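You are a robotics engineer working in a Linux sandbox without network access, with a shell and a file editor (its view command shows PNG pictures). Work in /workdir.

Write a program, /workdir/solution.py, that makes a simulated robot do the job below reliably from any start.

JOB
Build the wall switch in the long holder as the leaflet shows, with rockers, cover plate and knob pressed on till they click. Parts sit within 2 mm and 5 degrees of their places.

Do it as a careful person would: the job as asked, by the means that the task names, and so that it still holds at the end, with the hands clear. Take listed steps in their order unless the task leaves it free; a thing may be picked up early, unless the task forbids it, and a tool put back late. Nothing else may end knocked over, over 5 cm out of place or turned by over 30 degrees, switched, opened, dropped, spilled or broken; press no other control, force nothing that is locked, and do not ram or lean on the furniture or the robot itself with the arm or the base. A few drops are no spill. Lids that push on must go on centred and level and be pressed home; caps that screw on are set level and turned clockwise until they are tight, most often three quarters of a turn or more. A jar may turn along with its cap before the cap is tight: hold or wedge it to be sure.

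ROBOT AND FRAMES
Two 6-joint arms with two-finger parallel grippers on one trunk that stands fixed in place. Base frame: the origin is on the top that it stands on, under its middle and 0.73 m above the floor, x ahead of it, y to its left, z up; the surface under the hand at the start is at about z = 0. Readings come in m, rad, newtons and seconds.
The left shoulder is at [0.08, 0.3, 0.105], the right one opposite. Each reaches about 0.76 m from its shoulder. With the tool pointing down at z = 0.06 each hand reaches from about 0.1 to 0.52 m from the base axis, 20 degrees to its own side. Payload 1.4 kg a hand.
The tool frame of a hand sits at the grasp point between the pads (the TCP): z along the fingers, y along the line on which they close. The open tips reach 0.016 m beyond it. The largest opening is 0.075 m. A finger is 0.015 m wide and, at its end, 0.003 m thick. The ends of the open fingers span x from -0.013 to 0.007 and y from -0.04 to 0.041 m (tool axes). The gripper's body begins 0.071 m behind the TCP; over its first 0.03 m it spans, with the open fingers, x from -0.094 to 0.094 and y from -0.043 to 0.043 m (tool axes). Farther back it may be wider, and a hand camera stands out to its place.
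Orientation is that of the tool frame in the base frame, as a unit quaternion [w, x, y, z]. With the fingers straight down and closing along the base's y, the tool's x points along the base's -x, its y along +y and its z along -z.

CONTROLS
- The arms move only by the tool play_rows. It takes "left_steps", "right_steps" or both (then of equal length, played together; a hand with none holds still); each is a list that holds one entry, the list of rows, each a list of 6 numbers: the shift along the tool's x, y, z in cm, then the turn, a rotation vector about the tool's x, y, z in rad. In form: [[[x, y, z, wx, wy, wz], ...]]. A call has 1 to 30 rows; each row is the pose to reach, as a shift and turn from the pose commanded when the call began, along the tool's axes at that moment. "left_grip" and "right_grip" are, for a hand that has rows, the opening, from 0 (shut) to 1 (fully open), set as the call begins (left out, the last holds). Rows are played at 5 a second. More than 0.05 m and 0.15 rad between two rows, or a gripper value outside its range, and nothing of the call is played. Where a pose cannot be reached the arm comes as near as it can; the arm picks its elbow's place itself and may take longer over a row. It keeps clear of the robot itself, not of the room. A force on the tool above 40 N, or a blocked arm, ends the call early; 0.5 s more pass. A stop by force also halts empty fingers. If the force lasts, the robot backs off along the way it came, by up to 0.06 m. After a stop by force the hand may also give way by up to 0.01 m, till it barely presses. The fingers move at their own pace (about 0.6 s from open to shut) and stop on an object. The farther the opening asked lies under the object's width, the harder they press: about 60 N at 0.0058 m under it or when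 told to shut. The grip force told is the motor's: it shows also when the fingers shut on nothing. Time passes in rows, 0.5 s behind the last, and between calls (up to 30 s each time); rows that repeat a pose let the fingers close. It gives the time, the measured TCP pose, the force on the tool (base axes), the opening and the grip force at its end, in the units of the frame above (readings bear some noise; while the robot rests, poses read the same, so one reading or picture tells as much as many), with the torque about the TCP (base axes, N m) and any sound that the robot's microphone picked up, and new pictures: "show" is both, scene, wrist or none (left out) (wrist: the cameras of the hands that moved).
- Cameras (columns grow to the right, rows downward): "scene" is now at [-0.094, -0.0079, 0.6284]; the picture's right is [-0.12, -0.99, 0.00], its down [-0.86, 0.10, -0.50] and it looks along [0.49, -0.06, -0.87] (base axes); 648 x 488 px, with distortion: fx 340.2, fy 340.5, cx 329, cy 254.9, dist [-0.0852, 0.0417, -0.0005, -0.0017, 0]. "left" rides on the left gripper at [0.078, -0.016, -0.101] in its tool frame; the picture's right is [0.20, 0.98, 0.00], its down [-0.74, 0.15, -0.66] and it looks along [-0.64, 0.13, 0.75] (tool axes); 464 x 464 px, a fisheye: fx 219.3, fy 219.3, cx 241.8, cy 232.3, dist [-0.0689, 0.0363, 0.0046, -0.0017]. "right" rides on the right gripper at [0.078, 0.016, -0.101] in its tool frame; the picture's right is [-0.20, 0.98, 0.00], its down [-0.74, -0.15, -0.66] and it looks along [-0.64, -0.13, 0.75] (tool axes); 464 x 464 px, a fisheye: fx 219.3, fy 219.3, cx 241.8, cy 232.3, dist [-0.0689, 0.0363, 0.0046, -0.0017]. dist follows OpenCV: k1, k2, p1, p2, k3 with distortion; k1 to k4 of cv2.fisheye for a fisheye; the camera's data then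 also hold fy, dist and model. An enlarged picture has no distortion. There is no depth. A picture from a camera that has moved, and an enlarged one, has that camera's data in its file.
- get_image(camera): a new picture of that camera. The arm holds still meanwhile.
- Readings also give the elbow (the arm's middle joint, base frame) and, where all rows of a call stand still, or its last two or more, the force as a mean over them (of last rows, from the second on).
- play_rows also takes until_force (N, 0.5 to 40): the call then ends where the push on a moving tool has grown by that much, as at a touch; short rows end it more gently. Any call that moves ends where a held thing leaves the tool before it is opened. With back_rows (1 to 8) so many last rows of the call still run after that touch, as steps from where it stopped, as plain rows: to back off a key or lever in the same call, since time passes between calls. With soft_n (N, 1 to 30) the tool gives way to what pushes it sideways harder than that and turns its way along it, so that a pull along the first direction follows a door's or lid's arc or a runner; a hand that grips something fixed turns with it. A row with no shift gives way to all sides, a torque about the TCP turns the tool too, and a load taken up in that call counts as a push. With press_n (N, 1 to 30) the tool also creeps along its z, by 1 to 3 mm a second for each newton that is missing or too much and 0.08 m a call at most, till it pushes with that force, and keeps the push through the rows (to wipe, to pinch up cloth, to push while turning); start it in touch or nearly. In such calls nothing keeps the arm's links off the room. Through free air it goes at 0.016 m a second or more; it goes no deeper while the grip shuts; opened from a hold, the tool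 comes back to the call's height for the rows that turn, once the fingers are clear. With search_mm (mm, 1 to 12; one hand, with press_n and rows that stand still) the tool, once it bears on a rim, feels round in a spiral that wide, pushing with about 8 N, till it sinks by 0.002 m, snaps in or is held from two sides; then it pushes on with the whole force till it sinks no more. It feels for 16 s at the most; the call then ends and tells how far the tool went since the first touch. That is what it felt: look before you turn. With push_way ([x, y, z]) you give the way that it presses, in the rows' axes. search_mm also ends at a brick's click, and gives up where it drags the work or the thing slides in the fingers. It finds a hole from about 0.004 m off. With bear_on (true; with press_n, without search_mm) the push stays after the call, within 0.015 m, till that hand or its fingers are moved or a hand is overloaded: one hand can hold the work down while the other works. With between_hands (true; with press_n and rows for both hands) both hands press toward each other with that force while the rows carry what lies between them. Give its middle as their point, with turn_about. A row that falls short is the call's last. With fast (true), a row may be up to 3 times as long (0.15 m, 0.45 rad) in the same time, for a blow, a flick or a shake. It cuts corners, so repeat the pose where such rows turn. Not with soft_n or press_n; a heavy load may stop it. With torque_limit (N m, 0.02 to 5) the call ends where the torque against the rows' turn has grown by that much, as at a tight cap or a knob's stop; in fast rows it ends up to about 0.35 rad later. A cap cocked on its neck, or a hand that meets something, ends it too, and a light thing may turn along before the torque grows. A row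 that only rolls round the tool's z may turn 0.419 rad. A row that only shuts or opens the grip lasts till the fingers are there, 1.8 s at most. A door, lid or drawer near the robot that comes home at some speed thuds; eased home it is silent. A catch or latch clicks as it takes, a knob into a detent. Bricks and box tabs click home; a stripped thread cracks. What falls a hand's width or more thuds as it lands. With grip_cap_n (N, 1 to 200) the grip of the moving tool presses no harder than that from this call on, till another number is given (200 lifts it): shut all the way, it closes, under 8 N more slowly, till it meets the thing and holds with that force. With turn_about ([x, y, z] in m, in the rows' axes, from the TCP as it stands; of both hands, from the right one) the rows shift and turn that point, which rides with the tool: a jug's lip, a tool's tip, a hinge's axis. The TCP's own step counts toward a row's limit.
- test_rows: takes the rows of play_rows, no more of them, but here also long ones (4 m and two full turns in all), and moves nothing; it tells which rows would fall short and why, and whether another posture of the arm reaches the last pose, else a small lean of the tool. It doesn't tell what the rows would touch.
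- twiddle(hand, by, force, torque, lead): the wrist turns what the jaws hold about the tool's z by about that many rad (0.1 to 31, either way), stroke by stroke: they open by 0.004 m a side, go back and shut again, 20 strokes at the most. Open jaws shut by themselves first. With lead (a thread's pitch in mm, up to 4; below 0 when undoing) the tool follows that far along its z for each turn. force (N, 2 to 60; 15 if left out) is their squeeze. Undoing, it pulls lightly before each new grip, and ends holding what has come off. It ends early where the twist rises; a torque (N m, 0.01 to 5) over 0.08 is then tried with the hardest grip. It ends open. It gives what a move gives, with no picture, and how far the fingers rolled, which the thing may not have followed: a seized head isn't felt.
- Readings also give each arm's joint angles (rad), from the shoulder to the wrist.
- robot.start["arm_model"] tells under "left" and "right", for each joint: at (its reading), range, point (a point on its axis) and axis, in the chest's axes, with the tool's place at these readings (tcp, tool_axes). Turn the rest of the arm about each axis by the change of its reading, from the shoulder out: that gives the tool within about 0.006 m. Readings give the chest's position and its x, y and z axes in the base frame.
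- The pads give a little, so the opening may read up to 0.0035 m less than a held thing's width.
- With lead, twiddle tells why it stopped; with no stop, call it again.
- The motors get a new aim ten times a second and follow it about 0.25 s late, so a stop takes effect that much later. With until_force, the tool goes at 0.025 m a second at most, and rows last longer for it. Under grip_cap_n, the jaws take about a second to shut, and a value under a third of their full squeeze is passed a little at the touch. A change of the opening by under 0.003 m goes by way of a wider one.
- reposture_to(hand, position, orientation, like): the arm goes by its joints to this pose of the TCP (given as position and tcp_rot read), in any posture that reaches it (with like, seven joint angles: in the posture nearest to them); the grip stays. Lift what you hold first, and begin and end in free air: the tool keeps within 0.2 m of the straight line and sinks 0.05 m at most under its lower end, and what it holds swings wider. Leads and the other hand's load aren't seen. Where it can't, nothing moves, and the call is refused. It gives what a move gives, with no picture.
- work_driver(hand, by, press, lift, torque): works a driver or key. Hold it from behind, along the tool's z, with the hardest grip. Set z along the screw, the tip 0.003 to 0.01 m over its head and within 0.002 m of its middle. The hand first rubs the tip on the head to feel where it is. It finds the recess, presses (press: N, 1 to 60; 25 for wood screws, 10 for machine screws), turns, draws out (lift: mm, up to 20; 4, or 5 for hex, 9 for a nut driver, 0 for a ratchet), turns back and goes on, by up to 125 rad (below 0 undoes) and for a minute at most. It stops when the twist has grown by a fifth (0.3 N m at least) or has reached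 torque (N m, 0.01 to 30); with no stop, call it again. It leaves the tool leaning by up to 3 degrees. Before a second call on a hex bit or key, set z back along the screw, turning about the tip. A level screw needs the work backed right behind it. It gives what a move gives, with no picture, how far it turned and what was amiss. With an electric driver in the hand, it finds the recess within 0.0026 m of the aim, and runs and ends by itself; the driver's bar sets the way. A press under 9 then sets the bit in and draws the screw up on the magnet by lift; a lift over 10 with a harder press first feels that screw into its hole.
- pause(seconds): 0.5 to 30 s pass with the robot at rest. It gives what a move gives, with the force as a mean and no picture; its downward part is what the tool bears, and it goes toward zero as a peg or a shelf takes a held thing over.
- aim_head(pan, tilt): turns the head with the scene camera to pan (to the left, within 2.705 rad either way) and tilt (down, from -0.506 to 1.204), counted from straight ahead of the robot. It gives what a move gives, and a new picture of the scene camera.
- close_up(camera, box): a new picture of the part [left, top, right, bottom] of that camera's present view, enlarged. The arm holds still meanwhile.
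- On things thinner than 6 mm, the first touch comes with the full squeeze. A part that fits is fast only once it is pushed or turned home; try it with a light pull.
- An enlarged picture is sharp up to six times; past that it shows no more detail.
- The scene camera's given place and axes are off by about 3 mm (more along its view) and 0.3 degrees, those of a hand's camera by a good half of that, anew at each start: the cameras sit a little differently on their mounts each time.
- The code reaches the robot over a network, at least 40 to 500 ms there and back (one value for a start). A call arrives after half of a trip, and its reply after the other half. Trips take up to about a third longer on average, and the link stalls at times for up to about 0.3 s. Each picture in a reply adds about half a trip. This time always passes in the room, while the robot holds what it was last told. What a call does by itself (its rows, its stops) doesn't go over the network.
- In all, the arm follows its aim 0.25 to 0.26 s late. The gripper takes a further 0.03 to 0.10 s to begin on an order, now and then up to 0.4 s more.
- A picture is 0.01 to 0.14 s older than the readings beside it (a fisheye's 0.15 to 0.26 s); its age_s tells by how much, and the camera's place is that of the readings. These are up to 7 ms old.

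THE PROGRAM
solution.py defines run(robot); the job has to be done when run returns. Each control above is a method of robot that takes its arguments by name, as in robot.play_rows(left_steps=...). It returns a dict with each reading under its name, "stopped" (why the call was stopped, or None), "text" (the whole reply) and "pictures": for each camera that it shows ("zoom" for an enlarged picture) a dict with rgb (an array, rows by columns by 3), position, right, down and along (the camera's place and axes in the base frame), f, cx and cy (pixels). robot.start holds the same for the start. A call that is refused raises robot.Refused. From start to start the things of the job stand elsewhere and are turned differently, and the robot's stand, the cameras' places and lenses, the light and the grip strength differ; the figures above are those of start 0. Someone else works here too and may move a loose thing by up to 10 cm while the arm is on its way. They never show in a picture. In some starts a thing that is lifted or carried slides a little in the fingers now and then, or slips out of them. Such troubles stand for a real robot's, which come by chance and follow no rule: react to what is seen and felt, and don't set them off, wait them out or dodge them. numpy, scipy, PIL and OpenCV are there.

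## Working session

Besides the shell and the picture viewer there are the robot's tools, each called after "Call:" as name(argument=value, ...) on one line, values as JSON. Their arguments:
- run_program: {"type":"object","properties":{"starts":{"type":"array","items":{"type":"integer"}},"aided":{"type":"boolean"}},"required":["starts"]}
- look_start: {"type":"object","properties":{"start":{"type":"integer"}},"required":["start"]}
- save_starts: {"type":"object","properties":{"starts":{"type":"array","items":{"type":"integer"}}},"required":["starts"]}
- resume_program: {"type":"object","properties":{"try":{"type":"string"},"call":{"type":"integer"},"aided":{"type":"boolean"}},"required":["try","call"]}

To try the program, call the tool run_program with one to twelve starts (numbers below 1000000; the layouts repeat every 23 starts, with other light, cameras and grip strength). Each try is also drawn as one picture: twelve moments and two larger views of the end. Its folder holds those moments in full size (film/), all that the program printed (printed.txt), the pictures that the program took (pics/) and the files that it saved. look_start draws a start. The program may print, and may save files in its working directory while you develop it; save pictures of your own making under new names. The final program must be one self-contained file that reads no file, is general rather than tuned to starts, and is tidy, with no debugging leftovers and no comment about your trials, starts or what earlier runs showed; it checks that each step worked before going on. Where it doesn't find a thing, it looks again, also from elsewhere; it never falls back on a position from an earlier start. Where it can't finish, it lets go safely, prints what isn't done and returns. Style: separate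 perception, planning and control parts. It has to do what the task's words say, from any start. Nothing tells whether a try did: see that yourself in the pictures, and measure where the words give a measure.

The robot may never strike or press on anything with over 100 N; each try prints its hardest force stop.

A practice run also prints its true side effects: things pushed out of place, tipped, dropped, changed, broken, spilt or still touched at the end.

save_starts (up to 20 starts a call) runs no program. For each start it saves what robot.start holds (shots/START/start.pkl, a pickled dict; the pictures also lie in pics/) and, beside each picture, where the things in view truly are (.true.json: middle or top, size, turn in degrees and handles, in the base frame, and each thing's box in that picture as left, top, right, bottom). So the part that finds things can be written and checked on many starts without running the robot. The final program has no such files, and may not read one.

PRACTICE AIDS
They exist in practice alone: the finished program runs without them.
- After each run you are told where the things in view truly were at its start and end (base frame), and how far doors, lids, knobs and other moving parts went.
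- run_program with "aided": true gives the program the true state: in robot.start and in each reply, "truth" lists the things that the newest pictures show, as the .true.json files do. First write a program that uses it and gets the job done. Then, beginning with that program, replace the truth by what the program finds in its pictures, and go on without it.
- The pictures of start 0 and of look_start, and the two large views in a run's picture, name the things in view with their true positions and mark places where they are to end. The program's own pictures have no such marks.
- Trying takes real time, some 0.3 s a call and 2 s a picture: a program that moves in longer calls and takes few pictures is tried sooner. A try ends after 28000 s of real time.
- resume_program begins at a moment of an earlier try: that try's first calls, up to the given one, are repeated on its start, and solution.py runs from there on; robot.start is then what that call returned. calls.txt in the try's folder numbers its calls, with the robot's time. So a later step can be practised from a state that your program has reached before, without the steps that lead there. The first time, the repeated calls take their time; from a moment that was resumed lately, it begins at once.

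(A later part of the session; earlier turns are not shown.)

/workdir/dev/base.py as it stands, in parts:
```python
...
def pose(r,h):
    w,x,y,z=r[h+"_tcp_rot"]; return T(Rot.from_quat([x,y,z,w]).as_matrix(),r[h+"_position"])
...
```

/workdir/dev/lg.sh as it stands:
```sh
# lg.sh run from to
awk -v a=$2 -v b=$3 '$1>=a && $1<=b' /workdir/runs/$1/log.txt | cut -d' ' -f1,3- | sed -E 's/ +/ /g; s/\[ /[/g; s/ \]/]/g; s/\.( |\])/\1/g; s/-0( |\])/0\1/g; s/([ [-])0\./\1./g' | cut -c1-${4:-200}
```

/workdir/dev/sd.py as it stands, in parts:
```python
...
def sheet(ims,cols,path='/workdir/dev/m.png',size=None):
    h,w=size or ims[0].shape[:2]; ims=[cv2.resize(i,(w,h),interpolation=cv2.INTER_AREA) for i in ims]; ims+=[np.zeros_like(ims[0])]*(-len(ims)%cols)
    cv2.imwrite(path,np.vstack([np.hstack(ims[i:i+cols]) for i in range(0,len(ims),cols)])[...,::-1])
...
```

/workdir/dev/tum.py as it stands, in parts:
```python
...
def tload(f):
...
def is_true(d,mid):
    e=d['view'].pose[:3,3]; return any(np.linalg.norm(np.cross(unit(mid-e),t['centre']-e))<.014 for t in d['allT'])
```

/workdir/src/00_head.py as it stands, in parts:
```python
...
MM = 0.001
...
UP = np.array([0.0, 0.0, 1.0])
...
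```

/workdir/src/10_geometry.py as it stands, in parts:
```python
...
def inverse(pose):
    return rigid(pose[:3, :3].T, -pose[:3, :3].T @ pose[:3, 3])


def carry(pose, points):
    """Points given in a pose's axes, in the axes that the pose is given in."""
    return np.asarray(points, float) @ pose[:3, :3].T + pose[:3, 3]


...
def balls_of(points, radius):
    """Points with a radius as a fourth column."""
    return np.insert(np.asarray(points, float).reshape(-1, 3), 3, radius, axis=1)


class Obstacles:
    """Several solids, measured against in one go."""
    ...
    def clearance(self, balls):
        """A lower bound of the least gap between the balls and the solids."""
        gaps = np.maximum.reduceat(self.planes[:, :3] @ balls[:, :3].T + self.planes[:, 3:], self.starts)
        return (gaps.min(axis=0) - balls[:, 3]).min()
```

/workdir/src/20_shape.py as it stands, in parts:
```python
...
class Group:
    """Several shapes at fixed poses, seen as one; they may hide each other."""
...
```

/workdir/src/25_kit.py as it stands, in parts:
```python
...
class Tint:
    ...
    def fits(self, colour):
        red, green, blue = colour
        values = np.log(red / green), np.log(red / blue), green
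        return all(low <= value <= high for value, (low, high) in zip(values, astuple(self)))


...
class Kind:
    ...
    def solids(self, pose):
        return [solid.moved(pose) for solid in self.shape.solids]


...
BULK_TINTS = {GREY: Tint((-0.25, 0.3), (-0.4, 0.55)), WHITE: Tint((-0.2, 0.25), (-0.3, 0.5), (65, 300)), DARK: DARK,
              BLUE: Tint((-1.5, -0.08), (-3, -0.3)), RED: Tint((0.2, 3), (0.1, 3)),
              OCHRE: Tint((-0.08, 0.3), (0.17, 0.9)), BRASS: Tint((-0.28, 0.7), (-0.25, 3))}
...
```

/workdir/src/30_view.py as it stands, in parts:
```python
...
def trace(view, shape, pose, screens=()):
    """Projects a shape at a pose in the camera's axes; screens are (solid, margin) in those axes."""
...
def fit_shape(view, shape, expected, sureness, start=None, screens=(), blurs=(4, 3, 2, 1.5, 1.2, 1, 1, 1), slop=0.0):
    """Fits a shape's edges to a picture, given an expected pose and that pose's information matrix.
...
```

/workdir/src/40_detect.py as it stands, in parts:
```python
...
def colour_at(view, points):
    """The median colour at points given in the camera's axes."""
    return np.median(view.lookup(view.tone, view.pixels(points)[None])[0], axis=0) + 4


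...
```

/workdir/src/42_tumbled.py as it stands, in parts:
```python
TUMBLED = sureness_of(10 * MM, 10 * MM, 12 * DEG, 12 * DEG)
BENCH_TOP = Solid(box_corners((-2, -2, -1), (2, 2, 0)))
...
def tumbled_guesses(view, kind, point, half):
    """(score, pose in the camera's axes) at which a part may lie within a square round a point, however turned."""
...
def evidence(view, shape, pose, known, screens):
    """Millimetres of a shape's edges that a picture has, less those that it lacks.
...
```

Call:
run_program(starts=[0,1,2,4,5,6,49,52,35,48,50,39], aided=true)

```text
start 0: the program ran to its end; ended at 1819 s after 762 calls; force stops 0; side effects: none; picture: runs/022_start0/film.png
truly, at the start (base frame, m): switch frame middle [0.132, 0.119, 0.006], turned -91.0 degrees; switch body middle [0.206, -0.08, 0.01], turned -129.0 degrees; contact slider middle [0.205, -0.167, 0.006], turned 99.0 degrees; switch body middle [0.237, 0.099, 0.01], turned 144.0 degrees; contact slider middle [0.431, -0.345, 0.006], turned 171.0 degrees; switch body middle [0.148, -0.259, 0.01], turned -5.0 degrees; contact slider middle [0.422, -0.102, 0.006], turned -59.0 degrees; dimmer module middle [0.408, 0.064, 0.015], turned 163.0 degrees; red rocker middle [0.323, -0.252, 0.006], turned 119.0 degrees; white rocker middle [0.399, -0.242, 0.006], turned 116.0 degrees; white rocker middle [0.211, -0.345, 0.006], turned 20.0 degrees; cover plate middle [0.363, 0.182, 0.004], turned 81.0 degrees; dimmer knob middle [0.332, -0.178, 0.008], turned 77.0 degrees; contact deck middle [0.37, -0.47, 0.008], turned -85.0 degrees; contact deck middle [0.465, -0.47, 0.008], turned -96.0 degrees; contact deck middle [0.275, -0.47, 0.008], turned -93.0 degrees
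truly, at the end (base frame, m): switch frame middle [0.315, -0.005, 0.017], turned -90.0 degrees; switch body middle [0.316, 0.007, 0.024], turned -90.0 degrees; switch body middle [0.315, 0.033, 0.024], turned 90.0 degrees; switch body middle [0.315, -0.018, 0.024], turned 90.0 degrees; contact slider middle [0.316, 0.007, 0.034], turned 0.0 degrees; dimmer module middle [0.315, -0.042, 0.029], turned 90.0 degrees; red rocker middle [0.315, 0.033, 0.039], turned -91.0 degrees; white rocker middle [0.316, 0.007, 0.039], turned 90.0 degrees; white rocker middle [0.315, -0.018, 0.039], turned 90.0 degrees; cover plate middle [0.342, 0.038, 0.037], turned 118.0 degrees; dimmer knob middle [0.332, -0.178, 0.008], turned 77.0 degrees; contact deck middle [0.275, -0.47, 0.008], turned -93.0 degrees; rear plate middle [0.275, -0.59, 0.041], turned -86.0 degrees; contact deck middle [0.37, -0.47, 0.008], turned -85.0 degrees; front plate middle [0.37, -0.59, 0.009], turned -95.0 degrees; contact deck middle [0.465, -0.47, 0.008], turned -96.0 degrees
switch frame: dropped
switch body: dropped
dimmer module: dropped
contact slider: dropped
white rocker: dropped
cover plate: dropped
cover plate: no cover plate was found within reach
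cover plate: no cover plate was found within reach
cover plate: no cover plate was found within reach
cover plate: no cover plate was found within reach
cover plate: no cover plate was found within reach
cover plate: no cover plate was found within reach
cover plate: no cover plate was found within reach
cover plate: no cover plate was found within reach
cover plate: no cover plate was found within reach
cover plate: no cover plate was found within reach
cover plate: no cover plate was found within reach
Stopped: the cover plate could not be fitted.
Not fitted: cover plate, dimmer knob

start 1: the program ran to its end; ended at 1146 s after 544 calls; force stops 0; side effects: none; picture: runs/022_start1/film.png
truly, at the start (base frame, m): switch frame middle [0.176, 0.229, 0.006], turned -11.0 degrees; switch body middle [0.4, -0.168, 0.01], turned 124.0 degrees; contact slider middle [0.198, 0.014, 0.006], turned -135.0 degrees; switch body middle [0.333, -0.034, 0.01], turned -63.0 degrees; contact slider middle [0.31, -0.256, 0.006], turned 89.0 degrees; switch body middle [0.142, 0.057, 0.01], turned 52.0 degrees; contact slider middle [0.293, -0.102, 0.006], turned 117.0 degrees; dimmer module middle [0.483, -0.24, 0.015], turned -107.0 degrees; red rocker middle [0.222, 0.072, 0.006], turned 20.0 degrees; white rocker middle [0.198, -0.199, 0.006], turned -140.0 degrees; white rocker middle [0.45, 0.008, 0.006], turned -178.0 degrees; cover plate middle [0.348, 0.311, 0.004], turned -91.0 degrees; dimmer knob middle [0.235, -0.09, 0.008], turned 19.0 degrees; contact deck middle [0.37, -0.37, 0.008], turned -85.0 degrees; contact deck middle [0.465, -0.37, 0.008], turned -96.0 degrees; contact deck middle [0.275, -0.37, 0.008], turned -93.0 degrees
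truly, at the end (base frame, m): switch frame middle [0.315, 0.095, 0.017], turned -90.0 degrees; switch body middle [0.316, 0.107, 0.024], turned 90.0 degrees; switch body middle [0.315, 0.132, 0.024], turned -90.0 degrees; dimmer module middle [0.316, 0.057, 0.029], turned -90.0 degrees; red rocker middle [0.315, 0.132, 0.039], turned -90.0 degrees; white rocker middle [0.316, 0.082, 0.039], turned 90.0 degrees; white rocker middle [0.316, 0.107, 0.039], turned 90.0 degrees; cover plate middle [0.315, 0.095, 0.027], turned -90.0 degrees; dimmer knob middle [0.316, 0.057, 0.042], turned -72.0 degrees; rear plate middle [0.275, -0.49, 0.041], turned -86.0 degrees; contact deck middle [0.275, -0.37, 0.008], turned -93.0 degrees; front plate middle [0.37, -0.49, 0.009], turned -95.0 degrees; contact deck middle [0.37, -0.37, 0.008], turned -85.0 degrees; marking plate middle [0.465, -0.49, 0.004], turned -83.0 degrees; contact deck middle [0.465, -0.37, 0.008], turned -96.0 degrees
switch body: dropped
dimmer module: dropped
contact slider: dropped
red rocker: dropped
cover plate: dropped
dimmer knob: dropped
The wall switch is built.

start 2: the program ran to its end; ended at 1116 s after 578 calls; force stops 0; side effects: none; picture: runs/022_start2/film.png
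truly, at the start (base frame, m): switch frame middle [0.103, -0.114, 0.006], turned -41.0 degrees; switch body middle [0.323, -0.282, 0.01], turned 151.0 degrees; contact slider middle [0.4, -0.037, 0.006], turned 165.0 degrees; switch body middle [0.472, -0.478, 0.01], turned -82.0 degrees; contact slider middle [0.169, -0.28, 0.006], turned -164.0 degrees; switch body middle [0.295, -0.481, 0.01], turned 28.0 degrees; contact slider middle [0.487, -0.134, 0.006], turned 108.0 degrees; dimmer module middle [0.544, -0.181, 0.015], turned -81.0 degrees; red rocker middle [0.412, -0.117, 0.006], turned -35.0 degrees; white rocker middle [0.614, -0.282, 0.006], turned 84.0 degrees; white rocker middle [0.451, -0.276, 0.006], turned 38.0 degrees; cover plate middle [0.181, 0.049, 0.004], turned -75.0 degrees; dimmer knob middle [0.156, -0.224, 0.008], turned 21.0 degrees; wall switch leaflet middle [0.493, 0.077, 0.133], turned -48.0 degrees; contact deck middle [0.598, -0.491, 0.008], turned -48.0 degrees; contact deck middle [0.665, -0.424, 0.008], turned -40.0 degrees
truly, at the end (base frame, m): switch frame middle [0.297, -0.135, 0.017], turned -45.0 degrees; switch body middle [0.27, -0.109, 0.024], turned -45.0 degrees; contact slider middle [0.338, -0.084, 0.014], turned -177.0 degrees; switch body middle [0.306, -0.144, 0.024], turned 135.0 degrees; contact slider middle [0.169, -0.28, 0.006], turned -164.0 degrees; switch body middle [0.288, -0.126, 0.024], turned -45.0 degrees; contact slider middle [0.27, -0.109, 0.034], turned -135.0 degrees; dimmer module middle [0.324, -0.161, 0.029], turned -45.0 degrees; red rocker middle [0.416, -0.119, 0.006], turned -38.0 degrees; white rocker middle [0.614, -0.282, 0.006], turned 84.0 degrees; white rocker middle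 [0.451, -0.276, 0.006], turned 38.0 degrees; cover plate middle [0.151, -0.002, 0.004], turned -76.0 degrees; dimmer knob middle [0.156, -0.224, 0.008], turned 21.0 degrees; wall switch leaflet middle [0.493, 0.077, 0.133], turned -48.0 degrees
switch frame: the right arm was stopped: stopped in row 7 (right hand): the held thing left the tool; the commanded pose is now the measured one
dimmer module: dropped
dimmer module: the dimmer module is not in the fingers
contact slider: dropped
contact slider: no contact slider was found within reach
contact slider: no contact slider was found within reach
contact slider: no contact slider was found within reach
contact slider: no contact slider was found within reach
contact slider: no contact slider was found within reach
contact slider: no contact slider was found within reach
contact slider: no contact slider was found within reach
contact slider: no contact slider was found within reach
contact slider: no contact slider was found within reach
contact slider: no contact slider was found within reach
contact slider: no contact slider was found within reach
Stopped: the contact slider could not be fitted.
Not fitted: contact slider, contact slider, red rocker, white rocker, white rocker, cover plate, dimmer knob

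start 4: the program ran to its end; ended at 1966 s after 696 calls; force stops 0; side effects: none; picture: runs/022_start4/film.png
truly, at the start (base frame, m): switch frame middle [0.14, 0.178, 0.006], turned -17.0 degrees; switch body middle [0.262, 0.17, 0.01], turned 40.0 degrees; contact slider middle [0.348, -0.103, 0.006], turned -108.0 degrees; switch body middle [0.036, -0.17, 0.01], turned -76.0 degrees; contact slider middle [0.41, -0.041, 0.006], turned 165.0 degrees; switch body middle [0.266, -0.104, 0.01], turned -91.0 degrees; contact slider middle [0.408, -0.24, 0.006], turned 167.0 degrees; dimmer module middle [0.145, -0.017, 0.015], turned 71.0 degrees; red rocker middle [0.198, 0.055, 0.006], turned -60.0 degrees; white rocker middle [0.45, 0.056, 0.006], turned -79.0 degrees; white rocker middle [0.474, -0.321, 0.006], turned 132.0 degrees; cover plate middle [0.382, 0.27, 0.004], turned -28.0 degrees; dimmer knob middle [0.465, -0.266, 0.008], turned -157.0 degrees; contact deck middle [0.37, -0.42, 0.008], turned -85.0 degrees; contact deck middle [0.465, -0.42, 0.008], turned -96.0 degrees; contact deck middle [0.275, -0.42, 0.008], turned -93.0 degrees
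truly, at the end (base frame, m): switch frame middle [0.315, 0.045, 0.017], turned -90.0 degrees; switch body middle [0.315, 0.083, 0.024], turned 90.0 degrees; switch body middle [0.314, 0.033, 0.024], turned -90.0 degrees; contact slider middle [0.316, 0.057, 0.034], turned -180.0 degrees; switch body middle [0.315, 0.057, 0.024], turned -90.0 degrees; dimmer module middle [0.315, 0.008, 0.029], turned 90.0 degrees; red rocker middle [0.315, 0.083, 0.039], turned 90.0 degrees; white rocker middle [0.314, 0.033, 0.039], turned -90.0 degrees; white rocker middle [0.315, 0.057, 0.039], turned -89.0 degrees; cover plate middle [0.315, 0.045, 0.027], turned -90.0 degrees; dimmer knob middle [0.315, 0.008, 0.042], turned 118.0 degrees; rear plate middle [0.275, -0.54, 0.041], turned -86.0 degrees; contact deck middle [0.275, -0.42, 0.008], turned -93.0 degrees; front plate middle [0.37, -0.54, 0.009], turned -95.0 degrees; contact deck middle [0.37, -0.42, 0.008], turned -85.0 degrees; marking plate middle [0.465, -0.54, 0.004], turned -83.0 degrees
switch frame: dropped
switch body: dropped
switch body: the left arm was stopped: it has no room there
dimmer module: dropped
contact slider: dropped
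red rocker: the red rocker is not where it was seen
red rocker: dropped
cover plate: dropped
dimmer knob: dropped
The wall switch is built.

start 5: the program ran to its end; ended at 1382 s after 628 calls; force stops 0; side effects: none; picture: runs/022_start5/film.png
truly, at the start (base frame, m): switch frame middle [0.225, 0.461, 0.006], turned 71.0 degrees; switch body middle [0.137, 0.163, 0.01], turned 141.0 degrees; contact slider middle [0.153, 0.27, 0.006], turned -145.0 degrees; switch body middle [0.331, -0.099, 0.01], turned 8.0 degrees; contact slider middle [0.376, 0.056, 0.006], turned 94.0 degrees; switch body middle [0.227, 0.004, 0.01], turned -172.0 degrees; contact slider middle [0.42, 0.171, 0.006], turned -119.0 degrees; dimmer module middle [0.432, -0.145, 0.015], turned 1.0 degrees; red rocker middle [0.369, -0.195, 0.006], turned 115.0 degrees; white rocker middle [0.443, 0.033, 0.006], turned -126.0 degrees; white rocker middle [0.299, 0.055, 0.006], turned -156.0 degrees; cover plate middle [0.427, 0.461, 0.004], turned 51.0 degrees; dimmer knob middle [0.21, -0.109, 0.008], turned -179.0 degrees; contact deck middle [0.37, -0.27, 0.008], turned -85.0 degrees; contact deck middle [0.465, -0.27, 0.008], turned -96.0 degrees; front plate middle [0.37, -0.39, 0.009], turned -95.0 degrees
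truly, at the end (base frame, m): switch frame middle [0.315, 0.195, 0.017], turned -90.0 degrees; contact slider middle [0.316, 0.181, 0.034], turned -180.0 degrees; switch body middle [0.316, 0.207, 0.024], turned -90.0 degrees; contact slider middle [0.316, 0.232, 0.034], turned 0.0 degrees; dimmer module middle [0.316, 0.157, 0.029], turned -90.0 degrees; red rocker middle [0.316, 0.232, 0.039], turned 89.0 degrees; white rocker middle [0.316, 0.182, 0.039], turned -90.0 degrees; white rocker middle [0.316, 0.207, 0.039], turned 90.0 degrees; cover plate middle [0.315, 0.195, 0.027], turned 90.0 degrees; dimmer knob middle [0.316, 0.157, 0.042], turned -38.0 degrees; rear plate middle [0.275, -0.39, 0.041], turned -86.0 degrees; contact deck middle [0.275, -0.27, 0.008], turned -93.0 degrees; front plate middle [0.37, -0.39, 0.009], turned -95.0 degrees; contact deck middle [0.37, -0.27, 0.008], turned -85.0 degrees; marking plate middle [0.465, -0.39, 0.004], turned -83.0 degrees; flat spindle middle [0.455, -0.68, 0.048], turned -90.0 degrees
switch frame: dropped
switch body: dropped
switch body: the switch body lies otherwise than it seemed
dimmer module: dropped
white rocker: dropped
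dimmer knob: dropped
The wall switch is built.

start 6: the program ran to its end; ended at 1883 s after 695 calls; force stops 0; side effects: none; picture: runs/022_start6/film.png
truly, at the start (base frame, m): switch frame middle [0.214, 0.241, 0.006], turned 166.0 degrees; switch body middle [0.344, -0.118, 0.01], turned -155.0 degrees; contact slider middle [0.362, 0.238, 0.006], turned 163.0 degrees; switch body middle [0.066, -0.098, 0.01], turned -158.0 degrees; contact slider middle [0.426, 0.03, 0.006], turned -6.0 degrees; switch body middle [0.255, -0.198, 0.01], turned 117.0 degrees; contact slider middle [0.206, -0.12, 0.006], turned 2.0 degrees; dimmer module middle [0.421, -0.111, 0.015], turned -118.0 degrees; red rocker middle [0.275, -0.099, 0.006], turned 140.0 degrees; white rocker middle [0.418, 0.206, 0.006], turned 170.0 degrees; white rocker middle [0.202, 0.101, 0.006], turned 10.0 degrees; cover plate middle [0.414, 0.419, 0.004], turned -46.0 degrees; dimmer knob middle [0.245, -0.273, 0.008], turned -172.0 degrees; contact deck middle [0.37, -0.37, 0.008], turned -85.0 degrees; contact deck middle [0.465, -0.37, 0.008], turned -96.0 degrees; contact deck middle [0.275, -0.37, 0.008], turned -93.0 degrees
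truly, at the end (base frame, m): switch frame middle [0.315, 0.095, 0.017], turned 90.0 degrees; switch body middle [0.315, 0.082, 0.024], turned -90.0 degrees; contact slider middle [0.316, 0.133, 0.034], turned -180.0 degrees; switch body middle [0.316, 0.133, 0.024], turned -90.0 degrees; contact slider middle [0.316, 0.107, 0.034], turned 0.0 degrees; switch body middle [0.316, 0.107, 0.024], turned -90.0 degrees; dimmer module middle [0.316, 0.058, 0.029], turned -90.0 degrees; red rocker middle [0.316, 0.133, 0.039], turned 90.0 degrees; white rocker middle [0.315, 0.082, 0.039], turned 90.0 degrees; white rocker middle [0.316, 0.107, 0.039], turned 90.0 degrees; cover plate middle [0.358, 0.126, 0.033], turned -66.0 degrees; dimmer knob middle [0.245, -0.273, 0.008], turned -172.0 degrees; rear plate middle [0.275, -0.49, 0.041], turned -86.0 degrees; contact deck middle [0.275, -0.37, 0.008], turned -93.0 degrees; front plate middle [0.37, -0.49, 0.009], turned -95.0 degrees; contact deck middle [0.37, -0.37, 0.008], turned -85.0 degrees
cover plate: dropped
cover plate: no cover plate was found within reach
cover plate: no cover plate was found within reach
cover plate: no cover plate was found within reach
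cover plate: no cover plate was found within reach
cover plate: no cover plate was found within reach
cover plate: no cover plate was found within reach
cover plate: no cover plate was found within reach
cover plate: no cover plate was found within reach
cover plate: no cover plate was found within reach
cover plate: no cover plate was found within reach
cover plate: no cover plate was found within reach
Stopped: the cover plate could not be fitted.
Not fitted: cover plate, dimmer knob

start 49: the program ran to its end; ended at 1479 s after 680 calls; force stops 0; side effects: none; picture: runs/022_start49/film.png
truly, at the start (base frame, m): switch frame middle [0.164, 0.203, 0.006], turned -4.0 degrees; switch body middle [0.216, -0.01, 0.01], turned 139.0 degrees; contact slider middle [0.289, -0.183, 0.006], turned 8.0 degrees; switch body middle [0.443, -0.326, 0.01], turned -152.0 degrees; contact slider middle [0.213, -0.158, 0.006], turned 158.0 degrees; switch body middle [0.16, -0.223, 0.01], turned 173.0 degrees; contact slider middle [0.348, -0.145, 0.006], turned 170.0 degrees; dimmer module middle [0.419, -0.106, 0.015], turned -8.0 degrees; red rocker middle [0.09, -0.096, 0.006], turned 174.0 degrees; white rocker middle [0.177, 0.104, 0.006], turned -116.0 degrees; white rocker middle [0.421, 0.048, 0.006], turned 179.0 degrees; cover plate middle [0.356, 0.194, 0.004], turned -132.0 degrees; dimmer knob middle [0.236, -0.201, 0.008], turned -78.0 degrees; contact deck middle [0.37, -0.47, 0.008], turned -85.0 degrees; contact deck middle [0.465, -0.47, 0.008], turned -96.0 degrees; contact deck middle [0.275, -0.47, 0.008], turned -93.0 degrees
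truly, at the end (base frame, m): switch frame middle [0.315, -0.005, 0.017], turned -90.0 degrees; switch body middle [0.315, -0.017, 0.024], turned -90.0 degrees; dimmer module middle [0.315, -0.042, 0.029], turned 90.0 degrees; red rocker middle [0.315, 0.032, 0.039], turned 90.0 degrees; white rocker middle [0.315, 0.008, 0.039], turned -90.0 degrees; white rocker middle [0.315, -0.017, 0.039], turned -91.0 degrees; cover plate middle [0.315, -0.005, 0.027], turned -90.0 degrees; dimmer knob middle [0.315, -0.042, 0.042], turned 172.0 degrees; contact deck middle [0.275, -0.47, 0.008], turned -93.0 degrees; rear plate middle [0.275, -0.59, 0.041], turned -86.0 degrees; contact deck middle [0.37, -0.47, 0.008], turned -85.0 degrees; front plate middle [0.37, -0.59, 0.009], turned -95.0 degrees; contact deck middle [0.465, -0.47, 0.008], turned -96.0 degrees; marking plate middle [0.465, -0.59, 0.004], turned -83.0 degrees
switch frame: dropped
switch body: the switch body is not where it was seen
dimmer module: dropped
contact slider: dropped
white rocker: dropped
cover plate: dropped
dimmer knob: dropped
The wall switch is built.

start 52: the program ran to its end; ended at 1639 s after 838 calls; force stops 0; side effects: none; picture: runs/022_start52/film.png
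truly, at the start (base frame, m): switch frame middle [0.214, 0.241, 0.006], turned 166.0 degrees; switch body middle [0.344, -0.118, 0.01], turned -155.0 degrees; contact slider middle [0.362, 0.238, 0.006], turned 163.0 degrees; switch body middle [0.066, -0.098, 0.01], turned -158.0 degrees; contact slider middle [0.426, 0.03, 0.006], turned -6.0 degrees; switch body middle [0.255, -0.198, 0.01], turned 117.0 degrees; contact slider middle [0.206, -0.12, 0.006], turned 2.0 degrees; dimmer module middle [0.421, -0.111, 0.015], turned -118.0 degrees; red rocker middle [0.275, -0.099, 0.006], turned 140.0 degrees; white rocker middle [0.418, 0.206, 0.006], turned 170.0 degrees; white rocker middle [0.202, 0.101, 0.006], turned 10.0 degrees; cover plate middle [0.414, 0.419, 0.004], turned -46.0 degrees; dimmer knob middle [0.245, -0.273, 0.008], turned -172.0 degrees; contact deck middle [0.37, -0.37, 0.008], turned -85.0 degrees; contact deck middle [0.465, -0.37, 0.008], turned -96.0 degrees; contact deck middle [0.275, -0.37, 0.008], turned -93.0 degrees
truly, at the end (base frame, m): switch frame middle [0.315, 0.095, 0.017], turned 90.0 degrees; switch body middle [0.315, 0.083, 0.024], turned -90.0 degrees; contact slider middle [0.316, 0.133, 0.034], turned 180.0 degrees; switch body middle [0.315, 0.133, 0.024], turned -90.0 degrees; contact slider middle [0.316, 0.109, 0.034], turned 0.0 degrees; switch body middle [0.316, 0.108, 0.024], turned -90.0 degrees; contact slider middle [0.2, 0.178, 0.006], turned -90.0 degrees; dimmer module middle [0.315, 0.058, 0.029], turned -90.0 degrees; white rocker middle [0.418, 0.206, 0.006], turned 170.0 degrees; white rocker middle [0.202, 0.101, 0.006], turned 10.0 degrees; cover plate middle [0.414, 0.419, 0.004],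 turned -46.0 degrees; rear plate middle [0.275, -0.49, 0.041], turned -86.0 degrees; contact deck middle [0.275, -0.37, 0.008], turned -93.0 degrees; front plate middle [0.37, -0.49, 0.009], turned -95.0 degrees; contact deck middle [0.37, -0.37, 0.008], turned -85.0 degrees; marking plate middle [0.465, -0.49, 0.004], turned -83.0 degrees
contact slider: dropped
contact slider: the contact slider did not go in
contact slider: the contact slider did not go in
contact slider: the contact slider did not go in
contact slider: the contact slider could not be lined up
contact slider: the contact slider did not go in
contact slider: the holder cannot be made out from the hand
contact slider: the holder cannot be made out from the hand
contact slider: the holder cannot be made out from the hand
contact slider: the holder cannot be made out from the hand
contact slider: the holder cannot be made out from the hand
contact slider: the holder cannot be made out from the hand
Stopped: the contact slider could not be fitted.
Not fitted: contact slider, contact slider, red rocker, white rocker, white rocker, cover plate, dimmer knob

start 35: the program ran to its end; ended at 1319 s after 544 calls; force stops 0; side effects: none; picture: runs/022_start35/film.png
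truly, at the start (base frame, m): switch frame middle [0.009, -0.191, 0.006], turned 23.0 degrees; switch body middle [0.349, -0.265, 0.01], turned 163.0 degrees; contact slider middle [0.128, -0.072, 0.006], turned 86.0 degrees; switch body middle [0.377, -0.315, 0.01], turned -35.0 degrees; contact slider middle [0.426, -0.2, 0.006], turned 17.0 degrees; switch body middle [0.605, -0.208, 0.01], turned 55.0 degrees; contact slider middle [0.292, -0.486, 0.006], turned -78.0 degrees; dimmer module middle [0.144, -0.254, 0.015], turned 65.0 degrees; red rocker middle [0.349, -0.169, 0.006], turned 145.0 degrees; white rocker middle [0.501, -0.257, 0.006], turned -157.0 degrees; white rocker middle [0.342, -0.442, 0.006], turned -17.0 degrees; cover plate middle [0.193, 0.011, 0.004], turned 145.0 degrees; dimmer knob middle [0.246, -0.291, 0.008], turned -139.0 degrees; contact deck middle [0.527, -0.491, 0.008], turned -48.0 degrees; contact deck middle [0.594, -0.424, 0.008], turned -40.0 degrees; contact deck middle [0.661, -0.357, 0.008], turned -51.0 degrees
truly, at the end (base frame, m): switch frame middle [0.226, -0.135, 0.017], turned -45.0 degrees; switch body middle [0.2, -0.109, 0.024], turned -44.0 degrees; switch body middle [0.218, -0.126, 0.024], turned 135.0 degrees; contact slider middle [0.2, -0.109, 0.034], turned -134.0 degrees; switch body middle [0.235, -0.144, 0.024], turned 135.0 degrees; dimmer module middle [0.253, -0.162, 0.029], turned 135.0 degrees; red rocker middle [0.2, -0.109, 0.039], turned -47.0 degrees; white rocker middle [0.235, -0.144, 0.039], turned -46.0 degrees; white rocker middle [0.218, -0.126, 0.039], turned 134.0 degrees; cover plate middle [0.226, -0.135, 0.027], turned -45.0 degrees; dimmer knob middle [0.253, -0.162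, 0.042], turned 87.0 degrees; wall switch leaflet middle [0.468, 0.021, 0.133], turned -39.0 degrees; contact deck middle [0.527, -0.491, 0.008], turned -48.0 degrees
switch body: dropped
dimmer module: dropped
contact slider: the contact slider is not where it was seen
red rocker: dropped
cover plate: dropped
cover plate: the fingers did not get round the cover plate
cover plate: the cover plate is not where it was seen
The wall switch is built.

start 48: the program ran to its end; ended at 767 s after 453 calls; force stops 0; side effects: none; picture: runs/022_start48/film.png
truly, at the start (base frame, m): switch frame middle [0.103, -0.114, 0.006], turned -41.0 degrees; switch body middle [0.323, -0.282, 0.01], turned 151.0 degrees; contact slider middle [0.4, -0.037, 0.006], turned 165.0 degrees; switch body middle [0.472, -0.478, 0.01], turned -82.0 degrees; contact slider middle [0.169, -0.28, 0.006], turned -164.0 degrees; switch body middle [0.295, -0.481, 0.01], turned 28.0 degrees; contact slider middle [0.487, -0.134, 0.006], turned 108.0 degrees; dimmer module middle [0.544, -0.181, 0.015], turned -81.0 degrees; red rocker middle [0.412, -0.117, 0.006], turned -35.0 degrees; white rocker middle [0.614, -0.282, 0.006], turned 84.0 degrees; white rocker middle [0.451, -0.276, 0.006], turned 38.0 degrees; cover plate middle [0.181, 0.049, 0.004], turned -75.0 degrees; dimmer knob middle [0.156, -0.224, 0.008], turned 21.0 degrees; wall switch leaflet middle [0.493, 0.077, 0.133], turned -48.0 degrees; contact deck middle [0.598, -0.491, 0.008], turned -48.0 degrees; contact deck middle [0.665, -0.424, 0.008], turned -40.0 degrees
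truly, at the end (base frame, m): switch frame middle [0.297, -0.134, 0.017], turned -45.0 degrees; switch body middle [0.289, -0.126, 0.024], turned -45.0 degrees; contact slider middle [0.271, -0.108, 0.034], turned -135.0 degrees; switch body middle [0.307, -0.143, 0.024], turned 135.0 degrees; contact slider middle [0.169, -0.28, 0.006], turned -164.0 degrees; switch body middle [0.271, -0.108, 0.024], turned -45.0 degrees; contact slider middle [0.449, -0.041, 0.006], turned -166.0 degrees; dimmer module middle [0.324, -0.161, 0.029], turned 135.0 degrees; red rocker middle [0.412, -0.117, 0.006], turned -35.0 degrees; white rocker middle [0.614, -0.282, 0.006], turned 84.0 degrees; white rocker middle [0.451, -0.276, 0.006], turned 38.0 degrees; cover plate middle [0.181, 0.049, 0.004], turned -75.0 degrees; dimmer knob middle [0.156, -0.224, 0.008], turned 21.0 degrees; wall switch leaflet middle [0.493, 0.077, 0.133], turned -48.0 degrees
contact slider: dropped
contact slider: no contact slider was found within reach
contact slider: no contact slider was found within reach
contact slider: no contact slider was found within reach
contact slider: no contact slider was found within reach
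contact slider: no contact slider was found within reach
contact slider: no contact slider was found within reach
contact slider: no contact slider was found within reach
contact slider: no contact slider was found within reach
contact slider: no contact slider was found within reach
contact slider: no contact slider was found within reach
contact slider: no contact slider was found within reach
Stopped: the contact slider could not be fitted.
Not fitted: contact slider, contact slider, red rocker, white rocker, white rocker, cover plate, dimmer knob

start 50: the program ran to its end; ended at 1240 s after 576 calls; force stops 0; side effects: none; picture: runs/022_start50/film.png
truly, at the start (base frame, m): switch frame middle [0.14, 0.178, 0.006], turned -17.0 degrees; switch body middle [0.262, 0.17, 0.01], turned 40.0 degrees; contact slider middle [0.348, -0.103, 0.006], turned -108.0 degrees; switch body middle [0.036, -0.17, 0.01], turned -76.0 degrees; contact slider middle [0.41, -0.041, 0.006], turned 165.0 degrees; switch body middle [0.266, -0.104, 0.01], turned -91.0 degrees; contact slider middle [0.408, -0.24, 0.006], turned 167.0 degrees; dimmer module middle [0.145, -0.017, 0.015], turned 71.0 degrees; red rocker middle [0.198, 0.055, 0.006], turned -60.0 degrees; white rocker middle [0.45, 0.056, 0.006], turned -79.0 degrees; white rocker middle [0.474, -0.321, 0.006], turned 132.0 degrees; cover plate middle [0.382, 0.27, 0.004], turned -28.0 degrees; dimmer knob middle [0.465, -0.266, 0.008], turned -157.0 degrees; contact deck middle [0.37, -0.42, 0.008], turned -85.0 degrees; contact deck middle [0.465, -0.42, 0.008], turned -96.0 degrees; contact deck middle [0.275, -0.42, 0.008], turned -93.0 degrees
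truly, at the end (base frame, m): switch frame middle [0.315, 0.045, 0.017], turned -90.0 degrees; switch body middle [0.315, 0.083, 0.024], turned -90.0 degrees; switch body middle [0.314, 0.032, 0.024], turned -90.0 degrees; contact slider middle [0.314, 0.032, 0.034], turned -180.0 degrees; switch body middle [0.315, 0.058, 0.024], turned -90.0 degrees; dimmer module middle [0.315, 0.008, 0.029], turned 90.0 degrees; red rocker middle [0.315, 0.083, 0.039], turned -90.0 degrees; white rocker middle [0.314, 0.032, 0.039], turned -90.0 degrees; white rocker middle [0.315, 0.058, 0.039], turned -90.0 degrees; cover plate middle [0.368, 0.061, 0.031], turned -65.0 degrees; dimmer knob middle [0.465, -0.266, 0.008], turned -157.0 degrees; rear plate middle [0.275, -0.54, 0.041], turned -86.0 degrees; contact deck middle [0.275, -0.42, 0.008], turned -93.0 degrees; front plate middle [0.37, -0.54, 0.009], turned -95.0 degrees; contact deck middle [0.37, -0.42, 0.008], turned -85.0 degrees; marking plate middle [0.465, -0.54, 0.004], turned -83.0 degrees
switch frame: the switch frame has shifted too far in the fingers
switch body: the switch body is not where it was seen
switch body: the left arm was stopped: it has no room there
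switch body: the left arm was stopped: it has no room there
white rocker: dropped
cover plate: dropped
cover plate: no cover plate was found within reach
cover plate: no cover plate was found within reach
cover plate: no cover plate was found within reach
cover plate: no cover plate was found within reach
cover plate: no cover plate was found within reach
cover plate: no cover plate was found within reach
cover plate: no cover plate was found within reach
cover plate: no cover plate was found within reach
cover plate: no cover plate was found within reach
cover plate: no cover plate was found within reach
cover plate: no cover plate was found within reach
Stopped: the cover plate could not be fitted.
Not fitted: cover plate, dimmer knob

start 39: the program ran to its end; ended at 1631 s after 720 calls; force stops 0; side effects: none; picture: runs/022_start39/film.png
truly, at the start (base frame, m): switch frame middle [0.198, 0.376, 0.006], turned 89.0 degrees; switch body middle [0.142, 0.22, 0.01], turned -111.0 degrees; contact slider middle [0.281, 0.062, 0.006], turned -43.0 degrees; switch body middle [0.38, -0.181, 0.01], turned 150.0 degrees; contact slider middle [0.33, 0.056, 0.006], turned -93.0 degrees; switch body middle [0.098, -0.034, 0.01], turned 53.0 degrees; contact slider middle [0.279, 0.349, 0.006], turned -14.0 degrees; dimmer module middle [0.219, -0.122, 0.015], turned -88.0 degrees; red rocker middle [0.098, 0.094, 0.006], turned 141.0 degrees; white rocker middle [0.27, -0.186, 0.006], turned 82.0 degrees; white rocker middle [0.18, 0.153, 0.006], turned -108.0 degrees; cover plate middle [0.294, 0.525, 0.004], turned -95.0 degrees; dimmer knob middle [0.425, 0.052, 0.008], turned -112.0 degrees; contact deck middle [0.37, -0.27,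 0.008], turned -85.0 degrees; contact deck middle [0.465, -0.27, 0.008], turned -96.0 degrees; front plate middle [0.37, -0.39, 0.009], turned -95.0 degrees
truly, at the end (base frame, m): switch frame middle [0.315, 0.195, 0.017], turned 90.0 degrees; switch body middle [0.315, 0.182, 0.024], turned 90.0 degrees; contact slider middle [0.315, 0.233, 0.034], turned 180.0 degrees; switch body middle [0.315, 0.232, 0.024], turned -90.0 degrees; contact slider middle [0.316, 0.207, 0.034], turned 0.0 degrees; switch body middle [0.316, 0.207, 0.024], turned -90.0 degrees; contact slider middle [0.322, 0.251, 0.029], turned 2.0 degrees; dimmer module middle [0.315, 0.158, 0.029], turned 90.0 degrees; red rocker middle [0.098, 0.094, 0.006], turned 141.0 degrees; white rocker middle [0.27, -0.186, 0.006], turned 82.0 degrees; white rocker middle [0.18, 0.153, 0.006], turned -108.0 degrees; cover plate middle [0.294, 0.525, 0.004], turned -95.0 degrees; dimmer knob middle [0.425, 0.052, 0.008], turned -112.0 degrees; rear plate middle [0.275, -0.39, 0.041], turned -86.0 degrees; contact deck middle [0.275, -0.27, 0.008], turned -93.0 degrees; front plate middle [0.37, -0.39, 0.009], turned -95.0 degrees
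switch body: dropped
dimmer module: dropped
contact slider: dropped
contact slider: no contact slider was found within reach
contact slider: no contact slider was found within reach
contact slider: no contact slider was found within reach
contact slider: no contact slider was found within reach
contact slider: no contact slider was found within reach
contact slider: no contact slider was found within reach
contact slider: no contact slider was found within reach
contact slider: no contact slider was found within reach
contact slider: no contact slider was found within reach
contact slider: no contact slider was found within reach
contact slider: no contact slider was found within reach
contact slider: no contact slider was found within reach
Stopped: the contact slider could not be fitted.
Not fitted: contact slider, red rocker, white rocker, white rocker, cover plate, dimmer knob
```

```bash
cd /workdir; for s in 0 6 50 2 48 39; do echo "== $s"; n=$(grep "DROP" runs/022_start$s/log.txt | tail -1 | cut -d' ' -f1); bash dev/lg.sh 022_start$s $n $((n+45)) 210 | grep -vE "find \[|SEARCHED|SETBACK in advance|HEAD SCAN" | head -9; done
```

```text
== 0
533 == DROP cover plate 43
535 !! SETBACK in insert : dropped []
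541 tumbled head plate 264,-12 z27 t27 .73 merit 60 8s
551 tumbled hand None None 6s
551 tumbled hand None None 6s
552 wake left err [-2.8 .6 .5 -.7 -.1 .3] [.76]
555 tumbled hand None None 6s
555 tumbled hand None None 6s
569 tumbled head plate 504,-156 z16 t37 .68 merit 139 8s
== 6
325 == DROP cover plate 41
327 !! SETBACK in insert : dropped []
== 50
370 == DROP cover plate 42
372 !! SETBACK in insert : dropped []
385 tumbled head plate 370,58 z21 t39 .79 merit 315 7s
388 tumbled hand plate 365,57 z27 t40 .80 merit 333 5s
388 tumbled hand plate 365,57 z27 t40 .91 merit 472 5s
388 HUNTED ['plate 365,57 z27 t40 .91'] truth [([.368, .061, .031], -65.0, 39)]
388 LEG None 92.5s
406 LEG None 95.0s
406 LEG None 113.8s
== 2
333 == DROP contact slider 75
335 !! SETBACK in insert : dropped []
363 tumbled head slider/inv 471,17,15 .71 merit 38 4s
364 tumbled head slider/inv 487,55,20 z-2 t23 .81 merit 55 4s
366 wake left err [4.3 11.3 1.1 2.5 1.9 -5.5] [.83]
368 tumbled hand slider/side 443,36,-166 z11 t19 .76 merit 59 3s
368 tumbled hand slider 431,33 z13 t32 .75 merit 37 3s
368 HUNTED ['slider/side 443,36,-166 z11 t19 .76'] truth [([.338, -.084, .014], -177.0, 90), ([.169, -.28, .006], -164.0, 0), ([.27, -.109, .034], -135.0, 0)]
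368 LEG None .2s
== 48
199 == DROP contact slider 68
201 !! SETBACK in insert : dropped []
207 tumbled head slider/side 269,-105,-45 z38 t0 .87 merit 38 4s
218 tumbled hand None None 3s
218 tumbled hand None None 3s
221 wake left err [9.5 10.5 1 2 1.9 -5.5] [.9, .84]
224 tumbled hand None None 3s
224 tumbled hand None None 3s
240 tumbled head slider/inv 461,31,14 .76 merit 36 5s
== 39
298 == DROP contact slider 20
300 !! SETBACK in insert : dropped []
```

```bash
cd /workdir; export OMP_NUM_THREADS=1 OPENBLAS_NUM_THREADS=1; cat > dev/t29.py <<'E'
exec(open('/workdir/dev/tum.py').read())
ims=[]
for s,n in ((0,533),(6,325),(50,370),(2,333),(48,199),(39,298)):
    best=[]
    for f in sorted(glob.glob(f'/workdir/runs/022_start{s}/tum/*.pkl')):
        if n<int(f[-7:-4])<n+45:
            d=tload(f)
            if d['T']: best.append((np.linalg.norm((d['T'][0]['centre']-d['point'])[:2]),f,d))
    print(s,[(round(b[0],3),b[1][-7:-4]) for b in best],best and [(t['centre'],t['tilt']) for t in best[0][2]['T']])
    if best: ims.append(min(best,key=lambda b:b[0])[2]['view'].rgb)
sheet(ims,3,size=(330,440))
E
python dev/t29.py
```

```text
0 [(np.float64(0.045), '544'), (np.float64(0.067), '545'), (np.float64(0.085), '547'), (np.float64(0.098), '548')] [([0.342, 0.038, 0.037], 35)]
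6 [(np.float64(0.061), '336'), (np.float64(0.087), '337'), (np.float64(0.056), '339'), (np.float64(0.084), '340')] [([0.358, 0.126, 0.033], 40)]
50 [(np.float64(0.057), '381'), (np.float64(0.048), '384'), (np.float64(0.095), '385'), (np.float64(0.0), '388')] [([0.368, 0.061, 0.031], 39)]
2 [(np.float64(0.063), '344'), (np.float64(0.067), '345'), (np.float64(0.075), '347')] [([0.338, -0.084, 0.014], 90)]
48 [(np.float64(0.055), '215'), (np.float64(0.051), '240')] [([0.449, -0.041, 0.006], 180)]
39 [(np.float64(0.026), '308')] [([0.322, 0.251, 0.029], 0)]
```

View /workdir/dev/m.png

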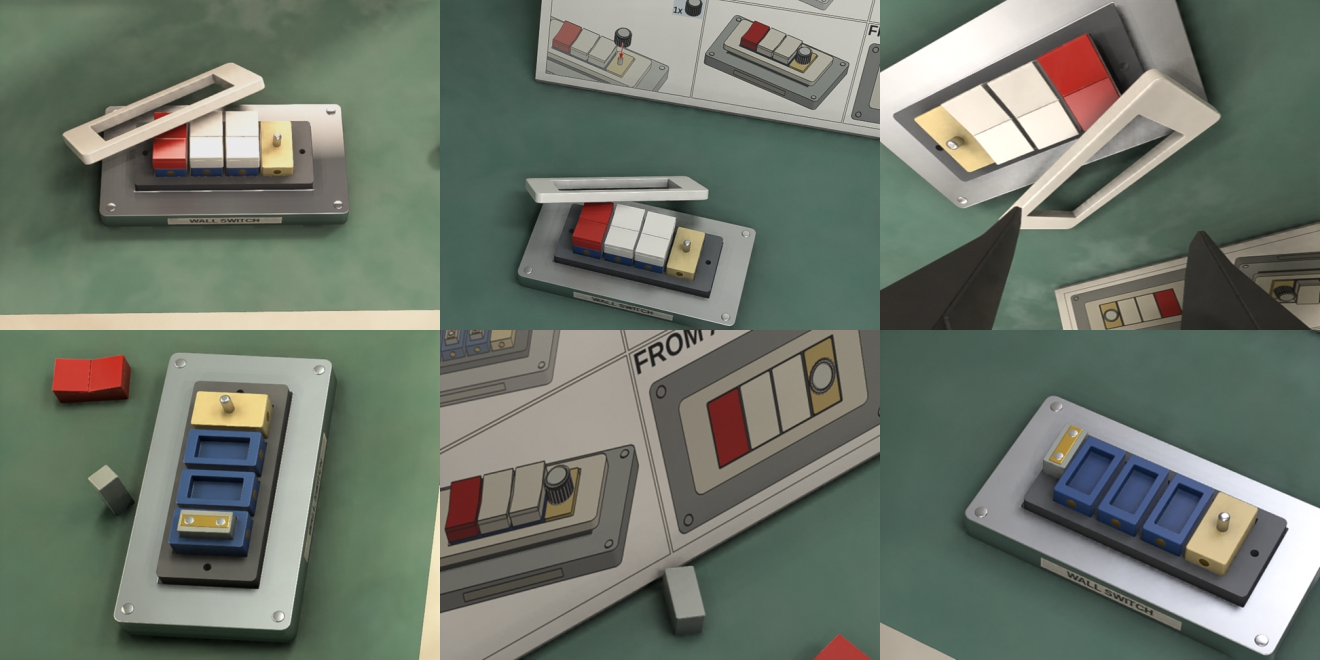

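```bash
cd /workdir; export OMP_NUM_THREADS=1 OPENBLAS_NUM_THREADS=1; n=$(grep "DROP" runs/022_start52/log.txt | tail -1 | cut -d' ' -f1); bash dev/lg.sh 022_start52 $n $((n+95)) 210 | grep -vE "find \[|SEARCHED|SETBACK in advance|HEAD SCAN" | head -12; cat > dev/t30.py <<'E'
exec(open('/workdir/dev/tum.py').read())
np.set_printoptions(precision=2,suppress=True,linewidth=200)
for n in sys.argv[1:]:
    d=tload(f'/workdir/runs/{n}.pkl'); v,k,b=d['view'],d['kind'],d['bench']; tc=inverse(v.pose); print(n,[(t['centre'],t['tilt']) for t in d['T']])
    c=k.shape.solids[0].corners; core=np.vstack([s*c+(1-s)*c.mean(0) for s in (.25,.5,.75)])
    scene=Group((t.kind.shape,t.pose,1.0) for t in b.things); known,ground=trace(v,scene,tc),Obstacles([BENCH_TOP,*scene.solids])
    G=[(s,p) for s,p in sorted(tumbled_guesses(v,k,d['point'],d['half']),key=lambda g:-g[0]) if BULK_TINTS[k.tint].fits(colour_at(v,carry(p,core)))]; out=[]
    for i,(s,p) in enumerate(G):
        if not is_true(d,carry(v.pose@p,k.size*UP/2)): continue
        blur=max(1.5,1.5*MM*v.focal[0]/np.linalg.norm(p[:3,3]))
        fit=fit_shape(v,k.shape,p,TUMBLED,screens=d['screens'],blurs=np.geomspace(blur,.9,9))
        if fit.support>.5: out.append((round(evidence(v,k.shape,fit.pose,known,d['screens'])),i,round(float(s),2),round(fit.support,2),round(fit.share,2),colour_at(v,carry(fit.pose,core)).round(),round(1000*ground.clearance(balls_of(carry(v.pose@fit.pose,[*core,*k.corners]),0)))))
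    print(len(G),G[min(200,len(G)-1)][0],sorted(out,key=lambda o:-o[0])[:3])
E
python dev/t30.py 022_start2/tum/344 022_start48/tum/215 022_start48/tum/240 022_start39/tum/308
```

```text
192 == DROP contact slider 0
194 !! SETBACK in insert : dropped []
239 tumbled head slider/inv 520,-135,-2 z5 t22 .75 merit 35 5s
249 tumbled hand None None 3s
249 tumbled hand None None 4s
252 tumbled hand None None 3s
252 tumbled hand None None 3s
022_start2/tum/344 [([0.338, -0.084, 0.014], 90)]
535 0.3490504 [(21, 391, 0.29, 0.67, np.float64(1.0), array([78., 82., 72.], dtype=float32), 13), (17, 244, 0.33, 0.64, np.float64(1.0), array([53., 57., 50.], dtype=float32), 5)]
022_start48/tum/215 [([0.449, -0.041, 0.006], 180)]
980 0.31394085 [(34, 117, 0.35, 0.66, np.float64(1.0), array([149., 151., 142.], dtype=float32), 28), (31, 134, 0.34, 0.65, np.float64(1.0), array([149., 151., 142.], dtype=float32), 28), (29, 45, 0.37, 0.64, np.float64(1.0), array([149., 151., 142.], dtype=float32), 27)]
022_start48/tum/240 [([0.449, -0.041, 0.006], 180)]
934 0.35180068 [(52, 168, 0.36, 0.75, np.float64(1.0), array([149., 151., 143.], dtype=float32), -18), (51, 368, 0.31, 0.74, np.float64(1.0), array([149., 151., 142.], dtype=float32), -15), (50, 323, 0.32, 0.73, np.float64(1.0), array([149., 151., 143.], dtype=float32), -17)]
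022_start39/tum/308 [([0.322, 0.251, 0.029], 0)]
659 0.32486022 [(71, 264, 0.3, 0.75, np.float64(1.0), array([156., 148., 109.], dtype=float32), -4), (51, 305, 0.29, 0.71, np.float64(1.0), array([156., 150., 112.], dtype=float32), -3), (51, 497, 0.25, 0.7, np.float64(1.0), array([155., 149., 112.], dtype=float32), -4)]
```

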